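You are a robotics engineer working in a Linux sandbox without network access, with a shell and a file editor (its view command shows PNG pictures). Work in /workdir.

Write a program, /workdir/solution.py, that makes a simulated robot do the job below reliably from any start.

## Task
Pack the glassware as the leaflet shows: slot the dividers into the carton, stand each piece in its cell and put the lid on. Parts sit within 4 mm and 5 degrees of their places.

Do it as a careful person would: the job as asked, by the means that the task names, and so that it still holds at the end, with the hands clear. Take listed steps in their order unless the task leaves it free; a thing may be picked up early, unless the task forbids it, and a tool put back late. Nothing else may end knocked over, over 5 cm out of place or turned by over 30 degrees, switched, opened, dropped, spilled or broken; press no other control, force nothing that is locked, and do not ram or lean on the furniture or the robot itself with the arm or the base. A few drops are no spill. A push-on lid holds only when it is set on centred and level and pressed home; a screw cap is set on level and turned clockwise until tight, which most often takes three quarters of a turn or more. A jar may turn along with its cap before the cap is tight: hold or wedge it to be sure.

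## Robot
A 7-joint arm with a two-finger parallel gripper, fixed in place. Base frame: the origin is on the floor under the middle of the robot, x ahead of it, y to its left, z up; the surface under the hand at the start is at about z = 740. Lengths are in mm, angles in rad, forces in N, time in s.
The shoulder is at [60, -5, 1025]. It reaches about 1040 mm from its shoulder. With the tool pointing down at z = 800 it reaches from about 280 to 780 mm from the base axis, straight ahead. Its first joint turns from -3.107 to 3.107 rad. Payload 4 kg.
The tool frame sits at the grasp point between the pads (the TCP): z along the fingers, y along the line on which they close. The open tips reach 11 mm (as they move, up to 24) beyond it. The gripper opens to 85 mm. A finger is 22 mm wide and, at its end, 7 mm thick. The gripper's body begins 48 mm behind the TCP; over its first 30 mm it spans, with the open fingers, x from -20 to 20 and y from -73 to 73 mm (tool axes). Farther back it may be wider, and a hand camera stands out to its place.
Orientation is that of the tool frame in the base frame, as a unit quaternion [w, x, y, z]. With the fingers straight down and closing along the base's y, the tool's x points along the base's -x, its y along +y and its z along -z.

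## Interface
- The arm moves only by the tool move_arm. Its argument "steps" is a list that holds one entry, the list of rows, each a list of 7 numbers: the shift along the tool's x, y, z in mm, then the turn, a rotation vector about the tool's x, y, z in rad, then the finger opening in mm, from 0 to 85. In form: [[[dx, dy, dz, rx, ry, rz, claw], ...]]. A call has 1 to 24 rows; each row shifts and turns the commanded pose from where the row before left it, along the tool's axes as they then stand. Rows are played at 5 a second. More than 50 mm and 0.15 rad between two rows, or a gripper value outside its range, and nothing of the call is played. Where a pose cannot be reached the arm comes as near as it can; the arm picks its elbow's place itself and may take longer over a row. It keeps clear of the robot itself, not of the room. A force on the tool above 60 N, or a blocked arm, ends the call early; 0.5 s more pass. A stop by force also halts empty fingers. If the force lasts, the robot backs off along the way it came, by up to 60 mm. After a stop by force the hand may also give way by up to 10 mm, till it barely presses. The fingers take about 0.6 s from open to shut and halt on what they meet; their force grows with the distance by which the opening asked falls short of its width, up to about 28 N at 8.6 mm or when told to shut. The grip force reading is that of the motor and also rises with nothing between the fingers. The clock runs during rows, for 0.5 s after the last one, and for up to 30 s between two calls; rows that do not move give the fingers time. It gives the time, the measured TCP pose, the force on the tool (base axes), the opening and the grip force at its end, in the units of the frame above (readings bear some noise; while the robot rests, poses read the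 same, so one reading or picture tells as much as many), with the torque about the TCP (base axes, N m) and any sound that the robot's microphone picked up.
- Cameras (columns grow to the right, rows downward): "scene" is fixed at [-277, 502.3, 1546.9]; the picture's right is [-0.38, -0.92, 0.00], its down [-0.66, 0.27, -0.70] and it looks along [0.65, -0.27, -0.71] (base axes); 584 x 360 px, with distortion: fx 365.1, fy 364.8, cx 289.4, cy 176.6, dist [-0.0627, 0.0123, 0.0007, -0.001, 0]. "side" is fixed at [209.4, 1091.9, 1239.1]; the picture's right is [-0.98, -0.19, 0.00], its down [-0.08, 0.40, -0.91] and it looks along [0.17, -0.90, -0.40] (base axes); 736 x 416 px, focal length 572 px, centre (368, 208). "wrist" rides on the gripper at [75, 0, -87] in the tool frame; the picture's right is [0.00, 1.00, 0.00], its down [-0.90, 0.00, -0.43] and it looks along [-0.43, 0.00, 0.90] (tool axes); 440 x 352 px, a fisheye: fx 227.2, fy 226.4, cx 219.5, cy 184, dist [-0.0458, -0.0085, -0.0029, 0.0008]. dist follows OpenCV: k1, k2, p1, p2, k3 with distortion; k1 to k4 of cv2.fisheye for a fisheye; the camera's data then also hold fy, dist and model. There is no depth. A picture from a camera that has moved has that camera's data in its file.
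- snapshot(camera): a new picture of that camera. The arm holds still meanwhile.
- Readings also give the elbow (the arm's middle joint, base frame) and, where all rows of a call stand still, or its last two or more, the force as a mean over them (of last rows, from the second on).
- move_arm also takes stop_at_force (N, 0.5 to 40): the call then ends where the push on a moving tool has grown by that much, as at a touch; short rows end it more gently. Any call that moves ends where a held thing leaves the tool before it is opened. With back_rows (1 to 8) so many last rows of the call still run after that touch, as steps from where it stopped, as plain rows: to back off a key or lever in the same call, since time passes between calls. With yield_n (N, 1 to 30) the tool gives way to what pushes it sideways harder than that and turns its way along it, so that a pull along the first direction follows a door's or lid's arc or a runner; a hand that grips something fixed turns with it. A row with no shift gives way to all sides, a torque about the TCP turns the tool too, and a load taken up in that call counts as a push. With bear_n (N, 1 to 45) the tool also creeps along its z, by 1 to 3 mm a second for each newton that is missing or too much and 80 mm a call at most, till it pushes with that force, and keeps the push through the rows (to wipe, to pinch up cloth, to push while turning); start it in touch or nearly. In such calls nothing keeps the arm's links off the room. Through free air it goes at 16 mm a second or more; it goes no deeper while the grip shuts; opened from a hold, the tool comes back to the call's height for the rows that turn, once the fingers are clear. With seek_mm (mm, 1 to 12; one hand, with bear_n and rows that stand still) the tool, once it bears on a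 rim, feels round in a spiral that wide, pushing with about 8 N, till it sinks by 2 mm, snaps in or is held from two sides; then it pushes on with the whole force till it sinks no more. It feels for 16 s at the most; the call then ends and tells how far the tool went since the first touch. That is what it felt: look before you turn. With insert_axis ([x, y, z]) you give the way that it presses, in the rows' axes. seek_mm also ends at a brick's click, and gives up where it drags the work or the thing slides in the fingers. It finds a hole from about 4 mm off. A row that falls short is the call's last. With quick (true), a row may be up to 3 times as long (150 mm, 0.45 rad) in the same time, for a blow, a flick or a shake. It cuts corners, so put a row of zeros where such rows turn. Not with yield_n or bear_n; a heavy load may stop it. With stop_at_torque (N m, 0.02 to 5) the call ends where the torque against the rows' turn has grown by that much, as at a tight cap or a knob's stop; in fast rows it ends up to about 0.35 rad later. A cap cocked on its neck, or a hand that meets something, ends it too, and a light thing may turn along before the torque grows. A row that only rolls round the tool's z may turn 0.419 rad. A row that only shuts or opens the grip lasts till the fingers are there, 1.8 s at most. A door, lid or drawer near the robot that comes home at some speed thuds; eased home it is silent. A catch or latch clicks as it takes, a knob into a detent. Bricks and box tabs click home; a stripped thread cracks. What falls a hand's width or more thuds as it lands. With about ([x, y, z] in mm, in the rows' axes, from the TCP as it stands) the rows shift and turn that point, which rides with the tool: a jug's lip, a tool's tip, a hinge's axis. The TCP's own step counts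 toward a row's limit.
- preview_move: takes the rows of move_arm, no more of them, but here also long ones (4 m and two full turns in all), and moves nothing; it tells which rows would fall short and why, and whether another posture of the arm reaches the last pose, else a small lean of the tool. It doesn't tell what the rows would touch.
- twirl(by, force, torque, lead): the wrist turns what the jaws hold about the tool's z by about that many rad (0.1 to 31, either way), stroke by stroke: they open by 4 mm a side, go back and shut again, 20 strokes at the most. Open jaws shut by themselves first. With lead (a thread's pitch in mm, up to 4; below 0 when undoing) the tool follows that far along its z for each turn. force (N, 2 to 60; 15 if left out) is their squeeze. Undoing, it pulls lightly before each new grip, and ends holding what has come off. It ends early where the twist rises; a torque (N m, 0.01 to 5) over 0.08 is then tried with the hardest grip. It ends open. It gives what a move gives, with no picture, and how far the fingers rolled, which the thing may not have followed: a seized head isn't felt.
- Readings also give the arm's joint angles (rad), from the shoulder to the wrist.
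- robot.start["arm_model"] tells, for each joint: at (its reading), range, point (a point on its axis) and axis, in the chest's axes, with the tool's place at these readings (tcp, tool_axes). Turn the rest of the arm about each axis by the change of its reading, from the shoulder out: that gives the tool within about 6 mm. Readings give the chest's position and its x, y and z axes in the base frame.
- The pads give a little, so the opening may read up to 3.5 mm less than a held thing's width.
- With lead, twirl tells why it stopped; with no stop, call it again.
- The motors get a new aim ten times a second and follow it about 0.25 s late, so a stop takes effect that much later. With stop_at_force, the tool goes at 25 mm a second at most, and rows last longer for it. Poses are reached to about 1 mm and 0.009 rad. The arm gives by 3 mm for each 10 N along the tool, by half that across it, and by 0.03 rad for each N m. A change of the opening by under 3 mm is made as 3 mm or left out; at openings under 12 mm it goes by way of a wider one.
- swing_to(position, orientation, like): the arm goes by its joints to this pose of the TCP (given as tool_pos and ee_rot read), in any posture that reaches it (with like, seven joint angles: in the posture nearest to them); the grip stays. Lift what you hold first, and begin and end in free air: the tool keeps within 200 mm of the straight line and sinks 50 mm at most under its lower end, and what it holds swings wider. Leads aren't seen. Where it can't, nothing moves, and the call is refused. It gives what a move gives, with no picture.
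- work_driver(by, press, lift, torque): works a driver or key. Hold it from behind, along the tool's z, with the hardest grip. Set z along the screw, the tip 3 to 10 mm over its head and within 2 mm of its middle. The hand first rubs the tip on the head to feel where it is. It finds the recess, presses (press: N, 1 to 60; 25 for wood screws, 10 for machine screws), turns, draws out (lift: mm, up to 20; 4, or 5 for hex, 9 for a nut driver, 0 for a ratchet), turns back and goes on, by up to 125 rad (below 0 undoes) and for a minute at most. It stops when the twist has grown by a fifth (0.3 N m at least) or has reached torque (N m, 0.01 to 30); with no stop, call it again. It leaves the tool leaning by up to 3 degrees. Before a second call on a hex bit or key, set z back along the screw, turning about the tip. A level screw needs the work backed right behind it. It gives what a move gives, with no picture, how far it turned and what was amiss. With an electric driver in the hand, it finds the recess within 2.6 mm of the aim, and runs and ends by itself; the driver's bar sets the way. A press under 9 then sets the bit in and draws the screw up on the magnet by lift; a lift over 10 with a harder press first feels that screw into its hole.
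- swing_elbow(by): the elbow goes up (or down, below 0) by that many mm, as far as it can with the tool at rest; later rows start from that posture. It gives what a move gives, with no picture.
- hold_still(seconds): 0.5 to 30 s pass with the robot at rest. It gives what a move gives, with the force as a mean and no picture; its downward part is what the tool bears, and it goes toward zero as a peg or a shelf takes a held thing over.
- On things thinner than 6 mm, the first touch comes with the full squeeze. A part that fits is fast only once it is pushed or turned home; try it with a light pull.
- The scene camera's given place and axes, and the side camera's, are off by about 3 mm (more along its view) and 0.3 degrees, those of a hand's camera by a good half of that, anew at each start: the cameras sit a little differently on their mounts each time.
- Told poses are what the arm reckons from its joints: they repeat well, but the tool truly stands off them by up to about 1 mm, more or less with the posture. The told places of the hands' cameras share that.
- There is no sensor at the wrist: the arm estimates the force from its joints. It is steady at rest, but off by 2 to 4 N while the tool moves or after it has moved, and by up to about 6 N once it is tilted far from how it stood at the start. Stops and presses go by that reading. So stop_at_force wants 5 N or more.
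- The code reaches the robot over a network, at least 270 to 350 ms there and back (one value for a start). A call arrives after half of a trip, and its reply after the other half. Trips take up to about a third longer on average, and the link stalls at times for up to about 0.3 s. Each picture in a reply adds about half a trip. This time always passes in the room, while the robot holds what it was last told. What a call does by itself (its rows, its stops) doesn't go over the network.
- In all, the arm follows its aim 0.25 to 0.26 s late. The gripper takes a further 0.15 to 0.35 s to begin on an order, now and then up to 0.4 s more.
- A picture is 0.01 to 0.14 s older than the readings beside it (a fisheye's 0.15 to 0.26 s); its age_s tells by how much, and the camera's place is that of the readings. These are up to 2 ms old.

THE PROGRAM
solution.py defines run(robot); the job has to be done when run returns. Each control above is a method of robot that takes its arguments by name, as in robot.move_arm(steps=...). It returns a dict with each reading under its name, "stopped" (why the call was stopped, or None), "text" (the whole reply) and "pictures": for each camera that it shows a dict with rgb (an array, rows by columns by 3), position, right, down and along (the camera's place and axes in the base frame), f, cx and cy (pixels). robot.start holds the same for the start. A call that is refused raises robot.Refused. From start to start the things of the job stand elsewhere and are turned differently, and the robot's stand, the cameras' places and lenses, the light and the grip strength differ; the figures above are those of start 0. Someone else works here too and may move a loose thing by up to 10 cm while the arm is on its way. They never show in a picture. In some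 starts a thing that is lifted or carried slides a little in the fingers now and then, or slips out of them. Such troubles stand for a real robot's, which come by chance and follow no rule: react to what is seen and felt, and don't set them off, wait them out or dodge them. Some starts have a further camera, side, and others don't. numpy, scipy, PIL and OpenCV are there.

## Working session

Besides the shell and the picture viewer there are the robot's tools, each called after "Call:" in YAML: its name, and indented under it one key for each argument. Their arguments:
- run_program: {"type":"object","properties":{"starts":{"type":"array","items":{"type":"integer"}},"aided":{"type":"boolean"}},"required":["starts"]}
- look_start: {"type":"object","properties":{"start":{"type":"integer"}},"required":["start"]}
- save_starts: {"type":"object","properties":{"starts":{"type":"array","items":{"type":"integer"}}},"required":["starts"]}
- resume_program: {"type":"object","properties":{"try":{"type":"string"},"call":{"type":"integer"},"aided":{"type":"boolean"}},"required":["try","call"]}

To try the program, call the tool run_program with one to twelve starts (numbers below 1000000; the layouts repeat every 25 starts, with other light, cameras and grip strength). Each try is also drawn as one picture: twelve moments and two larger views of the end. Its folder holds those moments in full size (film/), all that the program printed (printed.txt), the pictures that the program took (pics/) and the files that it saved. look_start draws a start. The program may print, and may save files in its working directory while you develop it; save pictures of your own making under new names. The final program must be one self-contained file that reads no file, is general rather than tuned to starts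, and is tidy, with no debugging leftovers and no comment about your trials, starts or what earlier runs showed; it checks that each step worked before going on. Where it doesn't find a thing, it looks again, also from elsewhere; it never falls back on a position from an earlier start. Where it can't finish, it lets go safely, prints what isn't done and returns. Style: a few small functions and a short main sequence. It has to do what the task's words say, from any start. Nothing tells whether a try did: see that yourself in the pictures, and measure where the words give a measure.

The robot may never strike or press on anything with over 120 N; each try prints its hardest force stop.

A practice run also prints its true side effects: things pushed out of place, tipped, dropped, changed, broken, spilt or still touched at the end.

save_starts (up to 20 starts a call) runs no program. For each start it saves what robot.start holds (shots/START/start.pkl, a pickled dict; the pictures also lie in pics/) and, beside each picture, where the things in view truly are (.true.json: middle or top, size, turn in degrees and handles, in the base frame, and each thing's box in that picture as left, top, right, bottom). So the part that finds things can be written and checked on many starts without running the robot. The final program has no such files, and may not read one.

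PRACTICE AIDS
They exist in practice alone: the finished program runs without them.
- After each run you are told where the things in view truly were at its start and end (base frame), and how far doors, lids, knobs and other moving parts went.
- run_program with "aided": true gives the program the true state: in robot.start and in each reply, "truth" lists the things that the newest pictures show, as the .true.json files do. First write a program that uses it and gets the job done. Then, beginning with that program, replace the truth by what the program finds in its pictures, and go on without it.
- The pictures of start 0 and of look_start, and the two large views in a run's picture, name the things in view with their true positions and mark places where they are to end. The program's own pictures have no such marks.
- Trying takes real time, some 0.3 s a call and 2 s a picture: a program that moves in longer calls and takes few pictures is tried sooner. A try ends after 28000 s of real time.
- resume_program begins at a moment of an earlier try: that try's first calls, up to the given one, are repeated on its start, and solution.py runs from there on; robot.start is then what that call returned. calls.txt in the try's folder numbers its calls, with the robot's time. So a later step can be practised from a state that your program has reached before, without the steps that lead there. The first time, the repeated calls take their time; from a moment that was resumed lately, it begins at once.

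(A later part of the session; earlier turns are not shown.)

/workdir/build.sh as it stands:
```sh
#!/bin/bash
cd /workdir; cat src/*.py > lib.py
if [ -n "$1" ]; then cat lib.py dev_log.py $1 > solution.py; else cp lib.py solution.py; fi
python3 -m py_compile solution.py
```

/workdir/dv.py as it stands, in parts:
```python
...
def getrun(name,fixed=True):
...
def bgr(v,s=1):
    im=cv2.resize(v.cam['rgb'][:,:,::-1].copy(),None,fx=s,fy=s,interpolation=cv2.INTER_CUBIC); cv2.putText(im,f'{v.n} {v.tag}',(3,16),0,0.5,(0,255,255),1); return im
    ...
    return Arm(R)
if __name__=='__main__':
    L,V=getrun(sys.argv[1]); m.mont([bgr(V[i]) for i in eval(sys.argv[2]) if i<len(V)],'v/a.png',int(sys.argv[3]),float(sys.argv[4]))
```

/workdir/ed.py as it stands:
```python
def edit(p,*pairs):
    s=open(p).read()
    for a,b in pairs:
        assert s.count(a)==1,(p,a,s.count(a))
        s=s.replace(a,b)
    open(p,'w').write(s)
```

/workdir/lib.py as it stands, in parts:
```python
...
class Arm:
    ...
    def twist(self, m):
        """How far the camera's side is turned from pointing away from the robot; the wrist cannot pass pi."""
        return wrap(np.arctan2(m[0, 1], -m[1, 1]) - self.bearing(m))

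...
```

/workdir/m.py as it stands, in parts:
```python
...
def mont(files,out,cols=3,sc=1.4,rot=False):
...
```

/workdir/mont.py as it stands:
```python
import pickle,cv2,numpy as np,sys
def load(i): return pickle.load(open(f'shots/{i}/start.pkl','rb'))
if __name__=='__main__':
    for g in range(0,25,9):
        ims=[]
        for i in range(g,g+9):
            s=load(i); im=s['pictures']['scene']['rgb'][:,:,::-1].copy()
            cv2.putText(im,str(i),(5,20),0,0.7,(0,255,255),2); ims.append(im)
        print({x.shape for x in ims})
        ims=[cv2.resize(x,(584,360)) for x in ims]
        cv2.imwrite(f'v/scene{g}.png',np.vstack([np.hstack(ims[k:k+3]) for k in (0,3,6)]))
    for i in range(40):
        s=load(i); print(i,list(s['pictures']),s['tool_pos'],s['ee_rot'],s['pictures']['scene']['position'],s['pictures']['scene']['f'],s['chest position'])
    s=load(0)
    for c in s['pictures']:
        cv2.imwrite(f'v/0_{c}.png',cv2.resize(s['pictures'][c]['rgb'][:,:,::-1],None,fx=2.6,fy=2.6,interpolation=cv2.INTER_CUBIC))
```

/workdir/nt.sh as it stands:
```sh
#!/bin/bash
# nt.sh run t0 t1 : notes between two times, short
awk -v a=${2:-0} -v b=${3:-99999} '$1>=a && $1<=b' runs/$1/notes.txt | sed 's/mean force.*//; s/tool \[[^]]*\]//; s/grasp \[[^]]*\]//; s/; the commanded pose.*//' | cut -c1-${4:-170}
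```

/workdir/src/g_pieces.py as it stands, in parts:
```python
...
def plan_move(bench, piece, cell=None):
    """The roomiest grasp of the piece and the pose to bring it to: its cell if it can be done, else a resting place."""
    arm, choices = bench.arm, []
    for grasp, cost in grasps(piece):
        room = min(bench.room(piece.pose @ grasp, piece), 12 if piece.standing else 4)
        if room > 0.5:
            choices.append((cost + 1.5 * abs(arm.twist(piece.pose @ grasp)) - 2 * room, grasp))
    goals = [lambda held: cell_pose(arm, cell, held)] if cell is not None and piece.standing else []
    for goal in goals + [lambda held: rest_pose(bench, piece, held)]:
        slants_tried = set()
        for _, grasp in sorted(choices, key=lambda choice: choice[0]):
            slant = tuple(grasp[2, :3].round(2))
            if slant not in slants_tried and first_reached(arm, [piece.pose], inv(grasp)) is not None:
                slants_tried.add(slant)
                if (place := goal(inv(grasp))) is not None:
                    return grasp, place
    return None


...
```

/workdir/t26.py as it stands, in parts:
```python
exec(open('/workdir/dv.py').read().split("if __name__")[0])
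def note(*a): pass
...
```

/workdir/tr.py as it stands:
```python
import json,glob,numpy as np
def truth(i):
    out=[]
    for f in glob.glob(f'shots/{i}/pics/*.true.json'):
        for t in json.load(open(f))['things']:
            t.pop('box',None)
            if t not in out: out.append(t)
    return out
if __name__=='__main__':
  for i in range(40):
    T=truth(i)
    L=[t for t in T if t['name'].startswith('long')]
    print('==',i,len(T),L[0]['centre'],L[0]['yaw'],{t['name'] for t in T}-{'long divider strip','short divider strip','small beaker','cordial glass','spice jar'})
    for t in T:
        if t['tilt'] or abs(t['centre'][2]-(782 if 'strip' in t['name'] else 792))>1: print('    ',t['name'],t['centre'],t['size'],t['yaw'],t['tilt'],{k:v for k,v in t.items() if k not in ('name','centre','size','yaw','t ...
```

```bash
cd /workdir && python3 - <<'EOF'
from ed import edit
edit('src/g_pieces.py',('''        if room > 0.5:
            choices.append((cost + 1.5 * abs(arm.twist(piece.pose @ grasp)) - 2 * room, grasp))''','''        if room > -1:
            choices.append((cost + 1.5 * abs(arm.twist(piece.pose @ grasp)) - 2 * room - 3 * min(room, 2), grasp))'''))
EOF
./build.sh x_none.py; python3 t26.py 8 20
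```

```text
8 7s j j j2/9 [j_ s-0.6 z-28 r0.7>L0,-175] [j_ s0.4 z10 r7.0>U0,-175] j g g g [g_ s-0.4 z-4 r7.5>L0,-175] [g_ s0.4 z10 r7.0>U0,-175] g b b b b
20 5s j j j g g [g_ s-0.2 z-3 r2.2>L0,-175] [g_ s0.4 z10 r7.0>U0,-175] g [g_ s0.4 z10 r7.5>U0,-175] g b b b b
```

Call:
run_program:
  starts: [408,120,117,206,316,418,511,615,704,807]
  aided: true

```text
start 408: the program ran to its end; ended at 878 s after 441 calls; force stops 0; side effects: none; picture: runs/016_start408/film.png
truly, at the start (base frame, mm): long divider strip middle [460.0, 148.0, 782.0], turned -45.0 degrees; long divider strip middle [488.0, 177.0, 782.0], turned -45.0 degrees; short divider strip middle [654.0, -60.0, 782.0], turned -45.0 degrees; short divider strip middle [679.0, -35.0, 782.0], turned -45.0 degrees; short divider strip middle [704.0, -11.0, 782.0], turned -45.0 degrees; small beaker middle [303.0, 267.0, 792.0], turned -32.0 degrees; small beaker middle [380.0, 336.0, 792.0], turned 54.0 degrees; small beaker middle [445.0, 410.0, 792.0], turned -45.0 degrees; small beaker middle [502.0, 467.0, 792.0], turned -45.0 degrees; cordial glass middle [224.0, 380.0, 792.0], turned 35.0 degrees; cordial glass middle [332.0, 410.0, 792.0], turned -45.0 degrees; cordial glass middle [389.0, 467.0, 792.0], turned -45.0 degrees; cordial glass middle [519.0, 646.0, 762.0], turned -45.0 degrees; spice jar middle [361.0, 671.0, 792.0], turned -64.0 degrees; spice jar middle [250.0, 492.0, 792.0], turned 92.0 degrees; spice jar middle [332.0, 523.0, 792.0], turned -45.0 degrees
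truly, at the end (base frame, mm): long divider strip middle [574.0, 263.0, 786.0], turned -45.0 degrees; long divider strip middle [614.0, 304.0, 786.0], turned -45.0 degrees; short divider strip middle [594.0, 284.0, 786.0], turned 45.0 degrees; short divider strip middle [554.0, 324.0, 786.0], turned 45.0 degrees; short divider strip middle [634.0, 244.0, 786.0], turned 45.0 degrees; small beaker middle [493.0, 304.0, 796.0], turned -77.0 degrees; small beaker middle [575.0, 385.0, 796.0], turned 9.0 degrees; small beaker middle [696.0, 263.0, 796.0], turned -90.0 degrees; small beaker middle [614.0, 183.0, 796.0], turned -90.0 degrees; cordial glass middle [615.0, 344.0, 796.0], turned -25.0 degrees; cordial glass middle [574.0, 224.0, 796.0], turned -105.0 degrees; cordial glass middle [655.0, 304.0, 796.0], turned -135.0 degrees; cordial glass middle [533.0, 263.0, 796.0], turned 97.0 degrees; spice jar middle [573.0, 304.0, 796.0], turned -125.0 degrees; spice jar middle [614.0, 263.0, 796.0], turned 17.0 degrees; spice jar middle [653.0, 223.0, 796.0], turned -45.0 degrees
The glassware is packed and the lid is on.

start 120: the program ran to its end; ended at 836 s after 413 calls; force stops 0; side effects: none; picture: runs/016_start120/film.png
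truly, at the start (base frame, mm): long divider strip middle [495.0, 42.0, 782.0], turned -45.0 degrees; long divider strip middle [523.0, 71.0, 782.0], turned -45.0 degrees; short divider strip middle [689.0, -166.0, 782.0], turned -45.0 degrees; short divider strip middle [714.0, -141.0, 782.0], turned -45.0 degrees; short divider strip middle [739.0, -117.0, 782.0], turned -45.0 degrees; small beaker middle [353.0, 162.0, 792.0], turned 107.0 degrees; small beaker middle [445.0, 246.0, 792.0], turned 104.0 degrees; small beaker middle [495.0, 308.0, 792.0], turned 115.0 degrees; small beaker middle [555.0, 371.0, 792.0], turned -2.0 degrees; cordial glass middle [167.0, 464.0, 762.0], turned -134.0 degrees; cordial glass middle [368.0, 304.0, 792.0], turned -45.0 degrees; cordial glass middle [420.0, 375.0, 792.0], turned -67.0 degrees; cordial glass middle [595.0, 504.0, 762.0], turned -60.0 degrees; spice jar middle [392.0, 519.0, 792.0], turned -150.0 degrees; spice jar middle [311.0, 361.0, 792.0], turned -45.0 degrees; spice jar middle [368.0, 417.0, 792.0], turned -45.0 degrees
truly, at the end (base frame, mm): long divider strip middle [610.0, 157.0, 786.0], turned -45.0 degrees; long divider strip middle [650.0, 197.0, 786.0], turned -45.0 degrees; short divider strip middle [630.0, 177.0, 786.0], turned 45.0 degrees; short divider strip middle [589.0, 217.0, 786.0], turned 45.0 degrees; short divider strip middle [670.0, 137.0, 786.0], turned 45.0 degrees; small beaker middle [531.0, 198.0, 796.0], turned 77.0 degrees; small beaker middle [651.0, 76.0, 796.0], turned 74.0 degrees; small beaker middle [731.0, 157.0, 796.0], turned 85.0 degrees; small beaker middle [610.0, 278.0, 796.0], turned -32.0 degrees; cordial glass middle [570.0, 157.0, 796.0], turned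 -149.0 degrees; cordial glass middle [609.0, 117.0, 796.0], turned -90.0 degrees; cordial glass middle [690.0, 197.0, 796.0], turned -111.0 degrees; cordial glass middle [650.0, 238.0, 796.0], turned -33.0 degrees; spice jar middle [568.0, 237.0, 796.0], turned 150.0 degrees; spice jar middle [608.0, 197.0, 796.0], turned -135.0 degrees; spice jar middle [648.0, 156.0, 796.0], turned -45.0 degrees
The glassware is packed and the lid is on.

start 117: the program ran to its end; ended at 834 s after 407 calls; force stops 0; side effects: none; picture: runs/016_start117/film.png
truly, at the start (base frame, mm): long divider strip middle [495.0, 42.0, 782.0], turned -45.0 degrees; long divider strip middle [523.0, 71.0, 782.0], turned -45.0 degrees; short divider strip middle [689.0, -166.0, 782.0], turned -45.0 degrees; short divider strip middle [714.0, -141.0, 782.0], turned -45.0 degrees; short divider strip middle [739.0, -117.0, 782.0], turned -45.0 degrees; small beaker middle [368.0, 191.0, 792.0], turned -45.0 degrees; small beaker middle [414.0, 255.0, 792.0], turned 58.0 degrees; small beaker middle [481.0, 304.0, 792.0], turned -45.0 degrees; small beaker middle [553.0, 389.0, 792.0], turned -41.0 degrees; cordial glass middle [262.0, 415.0, 792.0], turned 38.0 degrees; cordial glass middle [474.0, 621.0, 762.0], turned -39.0 degrees; cordial glass middle [424.0, 361.0, 792.0], turned -45.0 degrees; cordial glass middle [497.0, 453.0, 792.0], turned -4.0 degrees; spice jar middle [286.0, 212.0, 792.0], turned 123.0 degrees; spice jar middle [311.0, 361.0, 792.0], turned -45.0 degrees; spice jar middle [368.0, 417.0, 792.0], turned -45.0 degrees
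truly, at the end (base frame, mm): long divider strip middle [610.0, 159.0, 786.0], turned -45.0 degrees; long divider strip middle [649.0, 199.0, 786.0], turned -45.0 degrees; short divider strip middle [629.0, 178.0, 786.0], turned 45.0 degrees; short divider strip middle [589.0, 219.0, 786.0], turned 45.0 degrees; short divider strip middle [669.0, 138.0, 786.0], turned 45.0 degrees; small beaker middle [529.0, 199.0, 796.0], turned -76.0 degrees; small beaker middle [610.0, 279.0, 796.0], turned 28.0 degrees; small beaker middle [731.0, 159.0, 796.0], turned -75.0 degrees; small beaker middle [650.0, 77.0, 796.0], turned -86.0 degrees; cordial glass middle [650.0, 239.0, 796.0], turned -22.0 degrees; cordial glass middle [569.0, 159.0, 796.0], turned 26.0 degrees; cordial glass middle [690.0, 198.0, 796.0], turned -45.0 degrees; cordial glass middle [610.0, 119.0, 796.0], turned -79.0 degrees; spice jar middle [690.0, 118.0, 796.0], turned 93.0 degrees; spice jar middle [569.0, 240.0, 796.0], turned -135.0 degrees; spice jar middle [648.0, 159.0, 796.0], turned -135.0 degrees
The glassware is packed and the lid is on.

start 206: the program ran to its end; ended at 966 s after 482 calls; force stops 0; side effects: none; picture: runs/016_start206/film.png
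truly, at the start (base frame, mm): long divider strip middle [495.0, 113.0, 782.0], turned -45.0 degrees; long divider strip middle [523.0, 141.0, 782.0], turned -45.0 degrees; short divider strip middle [689.0, -95.0, 782.0], turned -45.0 degrees; short divider strip middle [714.0, -71.0, 782.0], turned -45.0 degrees; short divider strip middle [739.0, -46.0, 782.0], turned -45.0 degrees; small beaker middle [348.0, 240.0, 792.0], turned -103.0 degrees; small beaker middle [424.0, 318.0, 792.0], turned -45.0 degrees; small beaker middle [481.0, 375.0, 792.0], turned -45.0 degrees; small beaker middle [548.0, 397.0, 792.0], turned -133.0 degrees; cordial glass middle [226.0, 351.0, 792.0], turned -34.0 degrees; cordial glass middle [368.0, 375.0, 792.0], turned -45.0 degrees; cordial glass middle [446.0, 457.0, 792.0], turned -145.0 degrees; cordial glass middle [579.0, 566.0, 762.0], turned -47.0 degrees; spice jar middle [194.0, 534.0, 762.0], turned 48.0 degrees; spice jar middle [311.0, 431.0, 792.0], turned -45.0 degrees; spice jar middle [345.0, 489.0, 792.0], turned -170.0 degrees
truly, at the end (base frame, mm): long divider strip middle [608.0, 226.0, 786.0], turned -45.0 degrees; long divider strip middle [649.0, 266.0, 786.0], turned -45.0 degrees; short divider strip middle [629.0, 247.0, 786.0], turned 45.0 degrees; short divider strip middle [588.0, 286.0, 786.0], turned 45.0 degrees; short divider strip middle [669.0, 206.0, 786.0], turned 45.0 degrees; small beaker middle [528.0, 266.0, 796.0], turned -148.0 degrees; small beaker middle [608.0, 347.0, 796.0], turned -90.0 degrees; small beaker middle [650.0, 145.0, 796.0], turned -90.0 degrees; small beaker middle [730.0, 227.0, 796.0], turned -118.0 degrees; cordial glass middle [650.0, 307.0, 796.0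], turned -106.0 degrees; cordial glass middle [609.0, 187.0, 796.0], turned -135.0 degrees; cordial glass middle [689.0, 267.0, 796.0], turned 155.0 degrees; cordial glass middle [568.0, 226.0, 796.0], turned -45.0 degrees; spice jar middle [567.0, 307.0, 796.0], turned 86.0 degrees; spice jar middle [648.0, 227.0, 796.0], turned -135.0 degrees; spice jar middle [607.0, 267.0, 796.0], turned 130.0 degrees
130 divider 3 the divider has slid in the fingers
195 divider 4 the arm was stopped on its way
579 glass 3 the arm was stopped on its way
832 beaker 3 the arm was stopped on its way
The glassware is packed and the lid is on.

start 316: the program ran to its end; ended at 1129 s after 538 calls; force stops 0; side effects: none; picture: runs/016_start316/film.png
truly, at the start (base frame, mm): long divider strip middle [460.0, 78.0, 782.0], turned -45.0 degrees; long divider strip middle [488.0, 106.0, 782.0], turned -45.0 degrees; short divider strip middle [654.0, -131.0, 782.0], turned -45.0 degrees; short divider strip middle [679.0, -106.0, 782.0], turned -45.0 degrees; short divider strip middle [704.0, -81.0, 782.0], turned -45.0 degrees; small beaker middle [332.0, 186.0, 792.0], turned 108.0 degrees; small beaker middle [389.0, 283.0, 792.0], turned -45.0 degrees; small beaker middle [445.0, 339.0, 792.0], turned -45.0 degrees; small beaker middle [502.0, 396.0, 792.0], turned -45.0 degrees; cordial glass middle [264.0, 475.0, 792.0], turned 154.0 degrees; cordial glass middle [332.0, 339.0, 792.0], turned -45.0 degrees; cordial glass middle [389.0, 396.0, 792.0], turned -45.0 degrees; cordial glass middle [523.0, 546.0, 761.0], turned -43.0 degrees; spice jar middle [129.0, 469.0, 762.0], turned -135.0 degrees; spice jar middle [276.0, 396.0, 792.0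], turned -45.0 degrees; spice jar middle [332.0, 453.0, 792.0], turned -45.0 degrees
truly, at the end (base frame, mm): long divider strip middle [574.0, 192.0, 786.0], turned -45.0 degrees; long divider strip middle [614.0, 232.0, 786.0], turned -45.0 degrees; short divider strip middle [593.0, 212.0, 786.0], turned 45.0 degrees; short divider strip middle [554.0, 252.0, 786.0], turned 45.0 degrees; short divider strip middle [634.0, 172.0, 786.0], turned 45.0 degrees; small beaker middle [493.0, 233.0, 796.0], turned 78.0 degrees; small beaker middle [574.0, 313.0, 796.0], turned -90.0 degrees; small beaker middle [695.0, 191.0, 796.0], turned -90.0 degrees; small beaker middle [614.0, 111.0, 796.0], turned -90.0 degrees; cordial glass middle [614.0, 273.0, 796.0], turned 95.0 degrees; cordial glass middle [573.0, 152.0, 796.0], turned -135.0 degrees; cordial glass middle [653.0, 232.0, 796.0], turned -135.0 degrees; cordial glass middle [533.0, 193.0, 796.0], turned 48.0 degrees; spice jar middle [532.0, 272.0, 796.0], turned 176.0 degrees; spice jar middle [614.0, 192.0, 796.0], turned -135.0 degrees; spice jar middle [654.0, 151.0, 796.0], turned -45.0 degrees
216 divider 5 the divider has slid in the fingers
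259 divider 5 the divider has slid in the fingers
301 divider 5 the divider has slid in the fingers
345 divider 5 the divider has slid in the fingers
The glassware is packed and the lid is on.

start 418: the program ran to its end; ended at 953 s after 465 calls; force stops 0; side effects: none; picture: runs/016_start418/film.png
truly, at the start (base frame, mm): long divider strip middle [330.0, -220.0, 782.0], turned -90.0 degrees; long divider strip middle [370.0, -220.0, 782.0], turned -90.0 degrees; short divider strip middle [320.0, -505.0, 782.0], turned -90.0 degrees; short divider strip middle [355.0, -505.0, 782.0], turned -90.0 degrees; short divider strip middle [390.0, -505.0, 782.0], turned -90.0 degrees; small beaker middle [301.0, -54.0, 792.0], turned 42.0 degrees; small beaker middle [420.0, -43.0, 792.0], turned -101.0 degrees; small beaker middle [505.0, -25.0, 792.0], turned -90.0 degrees; small beaker middle [585.0, -25.0, 792.0], turned -90.0 degrees; cordial glass middle [468.0, 310.0, 762.0], turned 82.0 degrees; cordial glass middle [425.0, 55.0, 792.0], turned -90.0 degrees; cordial glass middle [515.0, 54.0, 792.0], turned 125.0 degrees; cordial glass middle [700.0, 51.0, 762.0], turned 88.0 degrees; spice jar middle [298.0, 154.0, 792.0], turned 144.0 degrees; spice jar middle [426.0, 117.0, 792.0], turned -87.0 degrees; spice jar middle [505.0, 135.0, 792.0], turned -90.0 degrees
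truly, at the end (base frame, mm): long divider strip middle [493.0, -219.0, 786.0], turned -90.0 degrees; long divider strip middle [550.0, -219.0, 786.0], turned -90.0 degrees; short divider strip middle [522.0, -219.0, 786.0], turned 0.0 degrees; short divider strip middle [521.0, -162.0, 786.0], turned 0.0 degrees; short divider strip middle [522.0, -276.0, 786.0], turned 0.0 degrees; small beaker middle [466.0, -134.0, 796.0], turned 12.0 degrees; small beaker middle [578.0, -134.0, 796.0], turned -146.0 degrees; small beaker middle [579.0, -305.0, 796.0], turned -135.0 degrees; small beaker middle [465.0, -305.0, 796.0], turned -135.0 degrees; cordial glass middle [465.0, -190.0, 796.0], turned 60.0 degrees; cordial glass middle [464.0, -247.0, 796.0], turned -150.0 degrees; cordial glass middle [577.0, -248.0, 796.0], turned 35.0 degrees; cordial glass middle [578.0, -190.0, 796.0], turned 92.0 degrees; spice jar middle [520.0, -190.0, 796.0], turned 69.0 degrees; spice jar middle [520.0, -246.0, 796.0], turned -102.0 degrees; spice jar middle [521.0, -304.0, 796.0], turned -180.0 degrees
271 jar 1 the jar is not where it was seen
The glassware is packed and the lid is on.

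start 511: the program ran to its end; ended at 900 s after 442 calls; force stops 0; side effects: none; picture: runs/016_start511/film.png
truly, at the start (base frame, mm): long divider strip middle [460.0, 219.0, 782.0], turned -45.0 degrees; long divider strip middle [488.0, 247.0, 782.0], turned -45.0 degrees; short divider strip middle [654.0, 11.0, 782.0], turned -45.0 degrees; short divider strip middle [679.0, 35.0, 782.0], turned -45.0 degrees; short divider strip middle [704.0, 60.0, 782.0], turned -45.0 degrees; small beaker middle [335.0, 389.0, 792.0], turned -43.0 degrees; small beaker middle [389.0, 424.0, 792.0], turned -45.0 degrees; small beaker middle [445.0, 481.0, 792.0], turned -45.0 degrees; small beaker middle [515.0, 537.0, 792.0], turned 83.0 degrees; cordial glass middle [119.0, 609.0, 762.0], turned 50.0 degrees; cordial glass middle [332.0, 481.0, 792.0], turned -45.0 degrees; cordial glass middle [389.0, 537.0, 792.0], turned -45.0 degrees; cordial glass middle [443.0, 613.0, 792.0], turned 105.0 degrees; spice jar middle [153.0, 501.0, 792.0], turned -66.0 degrees; spice jar middle [276.0, 537.0, 792.0], turned -45.0 degrees; spice jar middle [330.0, 612.0, 792.0], turned 132.0 degrees
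truly, at the end (base frame, mm): long divider strip middle [574.0, 334.0, 786.0], turned -45.0 degrees; long divider strip middle [614.0, 374.0, 786.0], turned -45.0 degrees; short divider strip middle [594.0, 354.0, 786.0], turned 45.0 degrees; short divider strip middle [554.0, 394.0, 786.0], turned 45.0 degrees; short divider strip middle [635.0, 313.0, 786.0], turned 45.0 degrees; small beaker middle [494.0, 374.0, 796.0], turned 79.0 degrees; small beaker middle [575.0, 455.0, 796.0], turned -90.0 degrees; small beaker middle [616.0, 253.0, 796.0], turned -90.0 degrees; small beaker middle [696.0, 333.0, 796.0], turned 38.0 degrees; cordial glass middle [535.0, 334.0, 796.0], turned 52.0 degrees; cordial glass middle [575.0, 293.0, 796.0], turned -105.0 degrees; cordial glass middle [655.0, 373.0, 796.0], turned -105.0 degrees; cordial glass middle [615.0, 414.0, 796.0], turned 45.0 degrees; spice jar middle [573.0, 374.0, 796.0], turned -141.0 degrees; spice jar middle [655.0, 294.0, 796.0], turned -135.0 degrees; spice jar middle [614.0, 334.0, 796.0], turned 72.0 degrees
The glassware is packed and the lid is on.

start 615: the program ran to its end; ended at 920 s after 456 calls; force stops 0; side effects: none; picture: runs/016_start615/film.png
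truly, at the start (base frame, mm): long divider strip middle [330.0, -170.0, 782.0], turned -90.0 degrees; long divider strip middle [370.0, -170.0, 782.0], turned -90.0 degrees; short divider strip middle [320.0, -455.0, 782.0], turned -90.0 degrees; short divider strip middle [355.0, -455.0, 782.0], turned -90.0 degrees; short divider strip middle [390.0, -455.0, 782.0], turned -90.0 degrees; small beaker middle [345.0, 25.0, 792.0], turned -90.0 degrees; small beaker middle [431.0, 2.0, 792.0], turned -128.0 degrees; small beaker middle [512.0, 34.0, 792.0], turned 121.0 degrees; small beaker middle [603.0, 36.0, 792.0], turned 171.0 degrees; cordial glass middle [387.0, 336.0, 762.0], turned 177.0 degrees; cordial glass middle [425.0, 105.0, 792.0], turned -90.0 degrees; cordial glass middle [505.0, 105.0, 792.0], turned -90.0 degrees; cordial glass middle [585.0, 105.0, 792.0], turned -90.0 degrees; spice jar middle [452.0, 252.0, 792.0], turned 82.0 degrees; spice jar middle [425.0, 185.0, 792.0], turned -90.0 degrees; spice jar middle [534.0, 199.0, 792.0], turned 53.0 degrees
truly, at the end (base frame, mm): long divider strip middle [490.0, -171.0, 786.0], turned -90.0 degrees; long divider strip middle [547.0, -171.0, 786.0], turned -90.0 degrees; short divider strip middle [518.0, -171.0, 786.0], turned 0.0 degrees; short divider strip middle [518.0, -114.0, 786.0], turned 0.0 degrees; short divider strip middle [518.0, -228.0, 786.0], turned 0.0 degrees; small beaker middle [462.0, -85.0, 796.0], turned -135.0 degrees; small beaker middle [576.0, -85.0, 796.0], turned -173.0 degrees; small beaker middle [576.0, -256.0, 796.0], turned 76.0 degrees; small beaker middle [462.0, -257.0, 796.0], turned 124.0 degrees; cordial glass middle [461.0, -142.0, 796.0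], turned 143.0 degrees; cordial glass middle [575.0, -142.0, 796.0], turned -150.0 degrees; cordial glass middle [576.0, -199.0, 796.0], turned -90.0 degrees; cordial glass middle [461.0, -199.0, 796.0], turned -150.0 degrees; spice jar middle [519.0, -142.0, 796.0], turned 7.0 degrees; spice jar middle [519.0, -256.0, 796.0], turned -180.0 degrees; spice jar middle [518.0, -198.0, 796.0], turned -21.0 degrees
95 divider 2 the divider has slid in the fingers
520 jar 4 the arm was stopped on its way
The glassware is packed and the lid is on.

start 704: the program ran to its end; ended at 899 s after 456 calls; force stops 0; side effects: none; picture: runs/016_start704/film.png
truly, at the start (base frame, mm): long divider strip middle [424.0, 113.0, 782.0], turned -45.0 degrees; long divider strip middle [453.0, 141.0, 782.0], turned -45.0 degrees; short divider strip middle [619.0, -95.0, 782.0], turned -45.0 degrees; short divider strip middle [643.0, -71.0, 782.0], turned -45.0 degrees; short divider strip middle [668.0, -46.0, 782.0], turned -45.0 degrees; small beaker middle [285.0, 217.0, 792.0], turned -145.0 degrees; small beaker middle [365.0, 310.0, 792.0], turned 101.0 degrees; small beaker middle [410.0, 375.0, 792.0], turned -45.0 degrees; small beaker middle [467.0, 431.0, 792.0], turned -45.0 degrees; cordial glass middle [180.0, 387.0, 792.0], turned 40.0 degrees; cordial glass middle [297.0, 375.0, 792.0], turned -45.0 degrees; cordial glass middle [354.0, 431.0, 792.0], turned -45.0 degrees; cordial glass middle [293.0, 513.0, 792.0], turned 19.0 degrees; spice jar middle [66.0, 476.0, 762.0], turned 46.0 degrees; spice jar middle [243.0, 465.0, 792.0], turned 53.0 degrees; spice jar middle [449.0, 628.0, 762.0], turned 135.0 degrees
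truly, at the end (base frame, mm): long divider strip middle [538.0, 227.0, 786.0], turned -45.0 degrees; long divider strip middle [578.0, 267.0, 786.0], turned -45.0 degrees; short divider strip middle [558.0, 247.0, 786.0], turned 45.0 degrees; short divider strip middle [518.0, 288.0, 786.0], turned 45.0 degrees; short divider strip middle [598.0, 206.0, 786.0], turned 45.0 degrees; small beaker middle [459.0, 268.0, 796.0], turned 170.0 degrees; small beaker middle [579.0, 147.0, 796.0], turned 55.0 degrees; small beaker middle [660.0, 226.0, 796.0], turned -90.0 degrees; small beaker middle [539.0, 348.0, 796.0], turned -91.0 degrees; cordial glass middle [498.0, 227.0, 796.0], turned -35.0 degrees; cordial glass middle [537.0, 187.0, 796.0], turned -91.0 degrees; cordial glass middle [620.0, 267.0, 796.0], turned -106.0 degrees; cordial glass middle [579.0, 307.0, 796.0], turned -41.0 degrees; spice jar middle [498.0, 308.0, 796.0], turned 84.0 degrees; spice jar middle [577.0, 227.0, 796.0], turned -22.0 degrees; spice jar middle [537.0, 267.0, 796.0], turned -77.0 degrees
88 divider 1 the divider does not go down
507 jar 4 the jar is not where it was seen
The glassware is packed and the lid is on.

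start 807: the program ran to its end; ended at 967 s after 473 calls; force stops 0; side effects: none; picture: runs/016_start807/film.png
truly, at the start (base frame, mm): long divider strip middle [330.0, -220.0, 782.0], turned -90.0 degrees; long divider strip middle [370.0, -220.0, 782.0], turned -90.0 degrees; short divider strip middle [320.0, -505.0, 782.0], turned -90.0 degrees; short divider strip middle [355.0, -505.0, 782.0], turned -90.0 degrees; short divider strip middle [390.0, -505.0, 782.0], turned -90.0 degrees; small beaker middle [345.0, -25.0, 792.0], turned -90.0 degrees; small beaker middle [407.0, -28.0, 792.0], turned 169.0 degrees; small beaker middle [505.0, -25.0, 792.0], turned -90.0 degrees; small beaker middle [585.0, -25.0, 792.0], turned -90.0 degrees; cordial glass middle [339.0, 217.0, 792.0], turned 9.0 degrees; cordial glass middle [425.0, 55.0, 792.0], turned -90.0 degrees; cordial glass middle [539.0, 57.0, 792.0], turned 69.0 degrees; cordial glass middle [719.0, 58.0, 762.0], turned 89.0 degrees; spice jar middle [351.0, 100.0, 792.0], turned 96.0 degrees; spice jar middle [425.0, 135.0, 792.0], turned -90.0 degrees; spice jar middle [505.0, 159.0, 792.0], turned 102.0 degrees
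truly, at the end (base frame, mm): long divider strip middle [492.0, -220.0, 786.0], turned -90.0 degrees; long divider strip middle [549.0, -220.0, 786.0], turned -90.0 degrees; short divider strip middle [521.0, -220.0, 786.0], turned 1.0 degrees; short divider strip middle [521.0, -163.0, 786.0], turned 0.0 degrees; short divider strip middle [522.0, -277.0, 786.0], turned 0.0 degrees; small beaker middle [462.0, -135.0, 796.0], turned -134.0 degrees; small beaker middle [578.0, -134.0, 796.0], turned 125.0 degrees; small beaker middle [578.0, -305.0, 796.0], turned -135.0 degrees; small beaker middle [466.0, -306.0, 796.0], turned -135.0 degrees; cordial glass middle [463.0, -193.0, 796.0], turned 84.0 degrees; cordial glass middle [464.0, -250.0, 796.0], turned -150.0 degrees; cordial glass middle [578.0, -248.0, 796.0], turned 25.0 degrees; cordial glass middle [577.0, -191.0, 796.0], turned -178.0 degrees; spice jar middle [521.0, -306.0, 796.0], turned 36.0 degrees; spice jar middle [520.0, -249.0, 796.0], turned -180.0 degrees; spice jar middle [520.0, -191.0, 796.0], turned 33.0 degrees
388 jar 3 the jar is not in the fingers
543 glass 3 the arm was stopped on its way
612 glass 3 the arm was stopped on its way
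The glassware is packed and the lid is on.
```

```bash
cd /workdir && for s in 206 615 807; do echo == $s; grep -B1 -A2 "TROUBLE the \(arm\|jar is not in\)" runs/016_start$s/notes.txt | sed 's/mean force.*//; s/; the commanded pose.*//; s/the held thing left the tool/LEFT/' | grep -v TROUBLE| cut -c1-210; done; echo; ./nt.sh 016_start316 195 400 130 | grep -v "TROUBLE\|carton"; ./nt.sh 016_start704 40 135 150 | grep -v carton
```

```text
== 206
195 v23 SHORT [-9.5 0.1 25.2 | 1 -0 -1] stopped in row 6: LEFT
201 v25 rack 0.94 [287.0 -165.5 810.0 | 0 0 -7] F [0.4, -1.0, -0.3] w 85.1
216 v27   carton 0.87 [0.3 -1.2 0.3 | 0 0 -2] F [1.6, -0.1, 0.4] w 2.7
--
579 v69 field g_(-261,191)0.87 b_(-183,-214)0.96 g(-358,-210)1.00 b(-195,-13)1.00 b(-195,-93)1.00 g(-283,-138)0.92  F [1.9, -0.4, -2.4] w 85.1 
582 v71 field g_(-261,191)0.87 b_(-183,-214)0.96 g(-358,-210)1.00 b(-195,-13)1.00 b(-195,-93)1.00 g(-283,-138)0.97  F [2.9, -0.6, -0.8] w 85.1
587 v72 near 0.86 [-0.4 -0.3 0.4 | -0 1 0] room 21.59 in [-0.0 0.0 42.1 | 2902 1202 0] F [0.8, -0.6, 1.4] w 61.9
--
832 v97 field b_(-183,-214)0.96 b(-190,-93)1.00  F [1.9, -1.1, -3.4] w 85.1 
835 v99 field b_(-183,-214)0.96 b(-190,-93)1.00  F [1.5, -0.8, -1.5] w 85.1
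840 v100 near 1.00 [-0.5 -0.1 0.0 | -0 -0 0] room 26.80 in [-0.0 0.0 42.1 | 2902 1202 0] F [1.1, -2.3, 0.4] w 62.3
== 615
520 v58 field g(-275,-13)0.94 g(-275,-93)0.94 g_(-506,-130)1.00 g(-275,67)1.00 b(-209,83)0.92 b_(-213,-175)0.87 j(2,-176)1.00  F [0.2, -0.6, 0.7] w 85.2 
523 v60 field g(-275,-13)0.94 g(-275,-93)0.94 g_(-506,-130)1.00 g(-275,67)1.00 b(-209,83)0.92 b_(-213,-175)0.87 j(1,-176)0.92 b(-202,-8)0.97  F [0.7, -0.2, 2.3] w 85.2
529 v61 near 0.97 [-0.0 -0.3 -0.7 | -0 -1 -0] room 44.02 in [0.0 0.0 42.1 | 3035 -813 -0] F [0.0, -1.6, 3.2] w 62.4
== 807
388 v45 field g(-276,-92)1.00 g(-277,20)0.97 g_(-277,200)0.99 g(-438,-177)0.94 b(-196,65)0.83 b_(-185,-186)0.95 j(-394,70)1.00 j(-360,-85)0.97  F [0.3, -0.9, 0.4] w 85.1 
392 v47 field g(-276,-92)1.00 g(-277,20)0.97 g_(-277,200)0.99 g(-438,-177)0.94 b(-196,65)0.83 j(-394,70)1.00 j(-359,-86)0.97 b_(-184,-185)1.00 b_(-176,-116)0.68  F [0.3, -0.6, 0.6] w 85.1
398 v48 near 0.95 [0.9 0.4 -0.1 | -0 0 -0] room 12.19 in [-0.0 0.0 42.1 | 3035 813 0] F [-1.8, -0.2, 2.4] w 62.5
--
543 v65 field g_(-277,200)0.99 b(-196,65)0.83 b_(-184,-185)1.00 b_(-176,-116)0.68 g_(-415,-119)0.97  F [1.0, -0.1, 1.4] w 85.1 
549 v67 field b(-196,65)0.83 b_(-184,-185)1.00 b_(-176,-116)0.68 g_(-415,-119)0.97 g_(-276,200)0.78 [-202.0 142.0 742.2 | 0 0 80] F [0.5, 0.1, 1.3] w 85.1
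556 v68 near 0.94 [0.8 -0.1 0.6 | -12 -2 0] room 4.40 in [-9.6 -0.0 -0.0 | -2221 -0 -2221] F [-0.5, -1.8, 1.3] w 50.4
--
612 v72 field b(-196,65)0.83 b_(-184,-185)1.00 g_(-415,-119)0.97 g_(9,-166)0.99 b(-194,-15)0.94 b_(-211,-109)0.71  F [-0.2, -1.7, -0.5] w 85.1 
616 v74 field b(-196,65)0.83 b_(-184,-185)1.00 g_(-415,-119)0.97 b(-194,-15)0.94 b_(-211,-109)0.71 g_(9,-166)0.97  F [-0.6, -1.8, 0.1] w 85.1
624 v75 near 0.98 [-1.0 0.3 -0.4 | 1 7 0] room 7.55 in [8.8 0.0 9.7 | 0 -1971 0] F [1.3, -2.1, 0.4] w 62.5

202 v24 rack 1.00 [284.5 -130.8 810.0 | 0 0 -3] F [1.6, 1.0, 2.6] w 85.3
216 v26 hover 1.00 [3.7 0.1 0.0 | -0 -0 -2] [-0.2 -0.4 0.0 | -0 0 -1] [-0.2 0.2 0.0 | 0 0 1] F [1.5, 0.7, 3.2] w 2.9
239 v28 lid 1.00 [289.9 10.0 820.2 | 3 11 3133] F [1.2, 0.5, 3.8] w 85.3 
245 v29 rack 1.00 [284.1 -130.5 810.0 | 0 0 -2] F [0.4, 0.3, 2.4] w 85.3
259 v31 hover 1.00 [3.7 0.1 0.0 | 0 -0 -1] [-0.5 -0.4 0.0 | 0 -0 2] [0.3 -0.3 -0.0 | 0 0 -2] F [0.5, 0.1, 1.7] w 2.9
273 v32 SHORT [5.6 -0.5 -15.1 | 2 2 -2] stopped in row 6: the force on the tool changed by as much as was asked
282 v33 lid 1.00 [289.8 11.0 820.1 | 1 14 3136] F [-0.6, -0.6, 1.1] w 85.3 
287 v34 rack 1.00 [284.2 -130.4 810.0 | 0 0 1] F [0.9, 0.7, 3.7] w 85.3
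301 v36 hover 1.00 [3.7 0.0 0.0 | -0 0 -1] [-0.3 -0.3 0.0 | -0 -0 -3] [0.1 -0.1 -0.5 | 0 0 -0] F [2.0, 1.2, 3.2] w 2.9
324 v38 lid 1.00 [289.6 10.8 820.5 | -0 13 3135] F [-0.1, 1.1, 2.1] w 85.3 
330 v39 rack 1.00 [284.1 -129.3 810.0 | 0 0 3] F [0.8, 1.2, 2.0] w 85.3
345 v41 hover 1.00 [3.3 -0.0 0.0 | 0 -0 -0] [0.0 -0.5 0.0 | -0 0 -0] [0.0 0.0 0.0 | 0 0 2] F [0.6, -0.5, 3.8] w 2.9
358 v42 SHORT [6.5 -0.5 -14.5 | -2 0 3] stopped in row 7: the force on the tool changed by as much as was asked
367 v43 lid 1.00 [289.7 10.3 820.7 | -1 16 3134] F [1.0, 0.8, 1.4] w 85.3 
373 v44 rack 1.00 [284.6 -130.5 810.0 | 0 0 -3] F [1.4, -0.5, 2.8] w 85.3
387 v46 hover 1.00 [-0.2 0.0 0.0 | -0 0 -1] [-0.5 -0.4 0.0 | -0 0 -1] [0.1 -0.0 0.0 | 0 0 1] F [1.7, 0.3, 2.3] w 2.9
398 v46 down 1.76 F [0.6, -0.4, 5.7] w 2.9
43 v6 rack 0.96 [2.1 -150.3 810.0 | 0 0 0] F [0.3, 0.5, 1.9] w 85.1
56 v8 hover 1.00 [0.1 -0.5 0.0 | -0 -0 6] [-2.4 -0.5 -0.0 | 0 0 -3] [-0.1 -0.4 -0.3 | 0 0 1] F [1.4, -0.1, -0.6] w 2.9
65 v8 SHORT [12.9 0.5 -26.5 | 6 -2 4] stopped in row 7: the force on the tool changed by as much as was asked
65 v8 down 29.47 F [0.0, -0.9, 1.6] w 3.3 stopped in row 7: the force on the tool changed by as much as was asked
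66 v9 hover 1.00 [-0.4 -0.3 0.0 | 0 0 2] [-2.4 0.5 -0.0 | 0 0 -6] [-1.0 0.2 1.3 | 0 0 2] F [0.0, 0.4, -2.3] w 2.9
76 v9 SHORT [10.9 -0.3 -28.2 | -3 -6 -1] stopped in row 7: the force on the tool changed by as much as was asked
76 v9 down 30.22 F [-1.4, 1.0, 0.0] w 3.3 stopped in row 7: the force on the tool changed by as much as was asked
78 v10 hover 0.91 [-0.9 -0.3 -0.0 | 0 -0 2] [-2.4 0.3 -0.0 | -0 -0 -2] [2.0 -0.6 -0.5 | 0 0 -4] F [-0.9, -1.1, -1.7] w 2.9
88 v10 SHORT [8.4 0.1 -22.6 | -3 3 3] stopped in row 8: the force on the tool changed by as much as was asked
88 v10 down 24.12 F [0.2, 0.2, 3.6] w 3.3 stopped in row 8: the force on the tool changed by as much as was asked
88 v10 TROUBLE the divider does not go down F [0.2, 0.2, 3.6] w 3.3 stopped in row 8: the force on the tool changed by as much as was asked
107 v12 rack 0.96 [-2.2 -148.8 810.0 | 0 0 2] F [-0.4, -0.9, 1.1] w 85.1
120 v14 hover 1.00 [0.1 -0.1 0.0 | 0 -0 1] [-1.2 -0.8 -0.0 | 0 -0 2] [0.1 -0.6 -1.3 | 0 0 -2] F [-0.9, 0.5, 1.1] w 2.9
130 v14 down 2.30 F [-1.8, -2.0, 8.3] w 3.3
134 v15 seated 0.92 [0.0 28.8 814.0 | 0 0 -0] F [-1.2, -0.1, -2.3] w 16.7
134 v15 == divider 2 F [-1.2, -0.1, -2.3] w 16.7
```

```bash
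cd /workdir && cat > t45.py <<'EOF'
exec(open('/workdir/dv.py').read().split("if __name__")[0])
ims=[]
for run,ns in (('016_start316',(25,26,45,46)),('016_start704',(6,7,8,12))):
    L,V=getrun(run)
    for n in ns:
        v=V[n]; im=bgr(v,3); ims.append(im[0:700,460:860].copy()); cv2.putText(ims[-1],f'{run[-3:]} {n}',(3,16),0,.6,(0,255,255),2)
m.mont(ims,'v/a.png',4,1)
EOF
python3 t45.py; grep -h "hover" runs/01[56]_*/notes.txt | awk '{print $5}' | tr -d '[' | sort -n | uniq -c | awk '{printf "%s:%s ",$2,$1}'; echo;  grep -h "hover" runs/01[56]_*/notes.txt | sed 's/^[^]]*\] \[//' | awk '{print $1}' | sort -n | uniq -c | awk '{printf "%s:%s ",$2,$1}'; echo; ./nt.sh 016_start807 225 280 260 | grep field
```

```text
-2.5:1 -1.6:1 -1.4:1 -1.2:1 -0.9:2 -0.8:2 -0.7:2 -0.6:1 -0.5:4 -0.4:1 -0.3:7 -0.2:9 -0.1:17 -0.0:10 0.0:11 0.1:16 0.2:5 0.3:2 0.4:1 0.5:1 0.9:1 1.9:1 2.7:1 3.3:1 3.7:3 
-2.6:1 -2.4:3 -2.2:1 -2.0:2 -1.9:2 -1.7:1 -1.5:3 -1.4:1 -1.3:2 -1.2:3 -1.1:1 -1.0:2 -0.9:3 -0.8:4 -0.7:8 -0.6:2 -0.5:9 -0.4:5 -0.3:9 -0.2:10 -0.1:6 -0.0:2 0.0:1 0.1:5 0.2:4 0.3:2 0.4:3 0.5:1 0.6:1 0.7:1 0.8:1 0.9:1 1.0:1 1.1:1 
```

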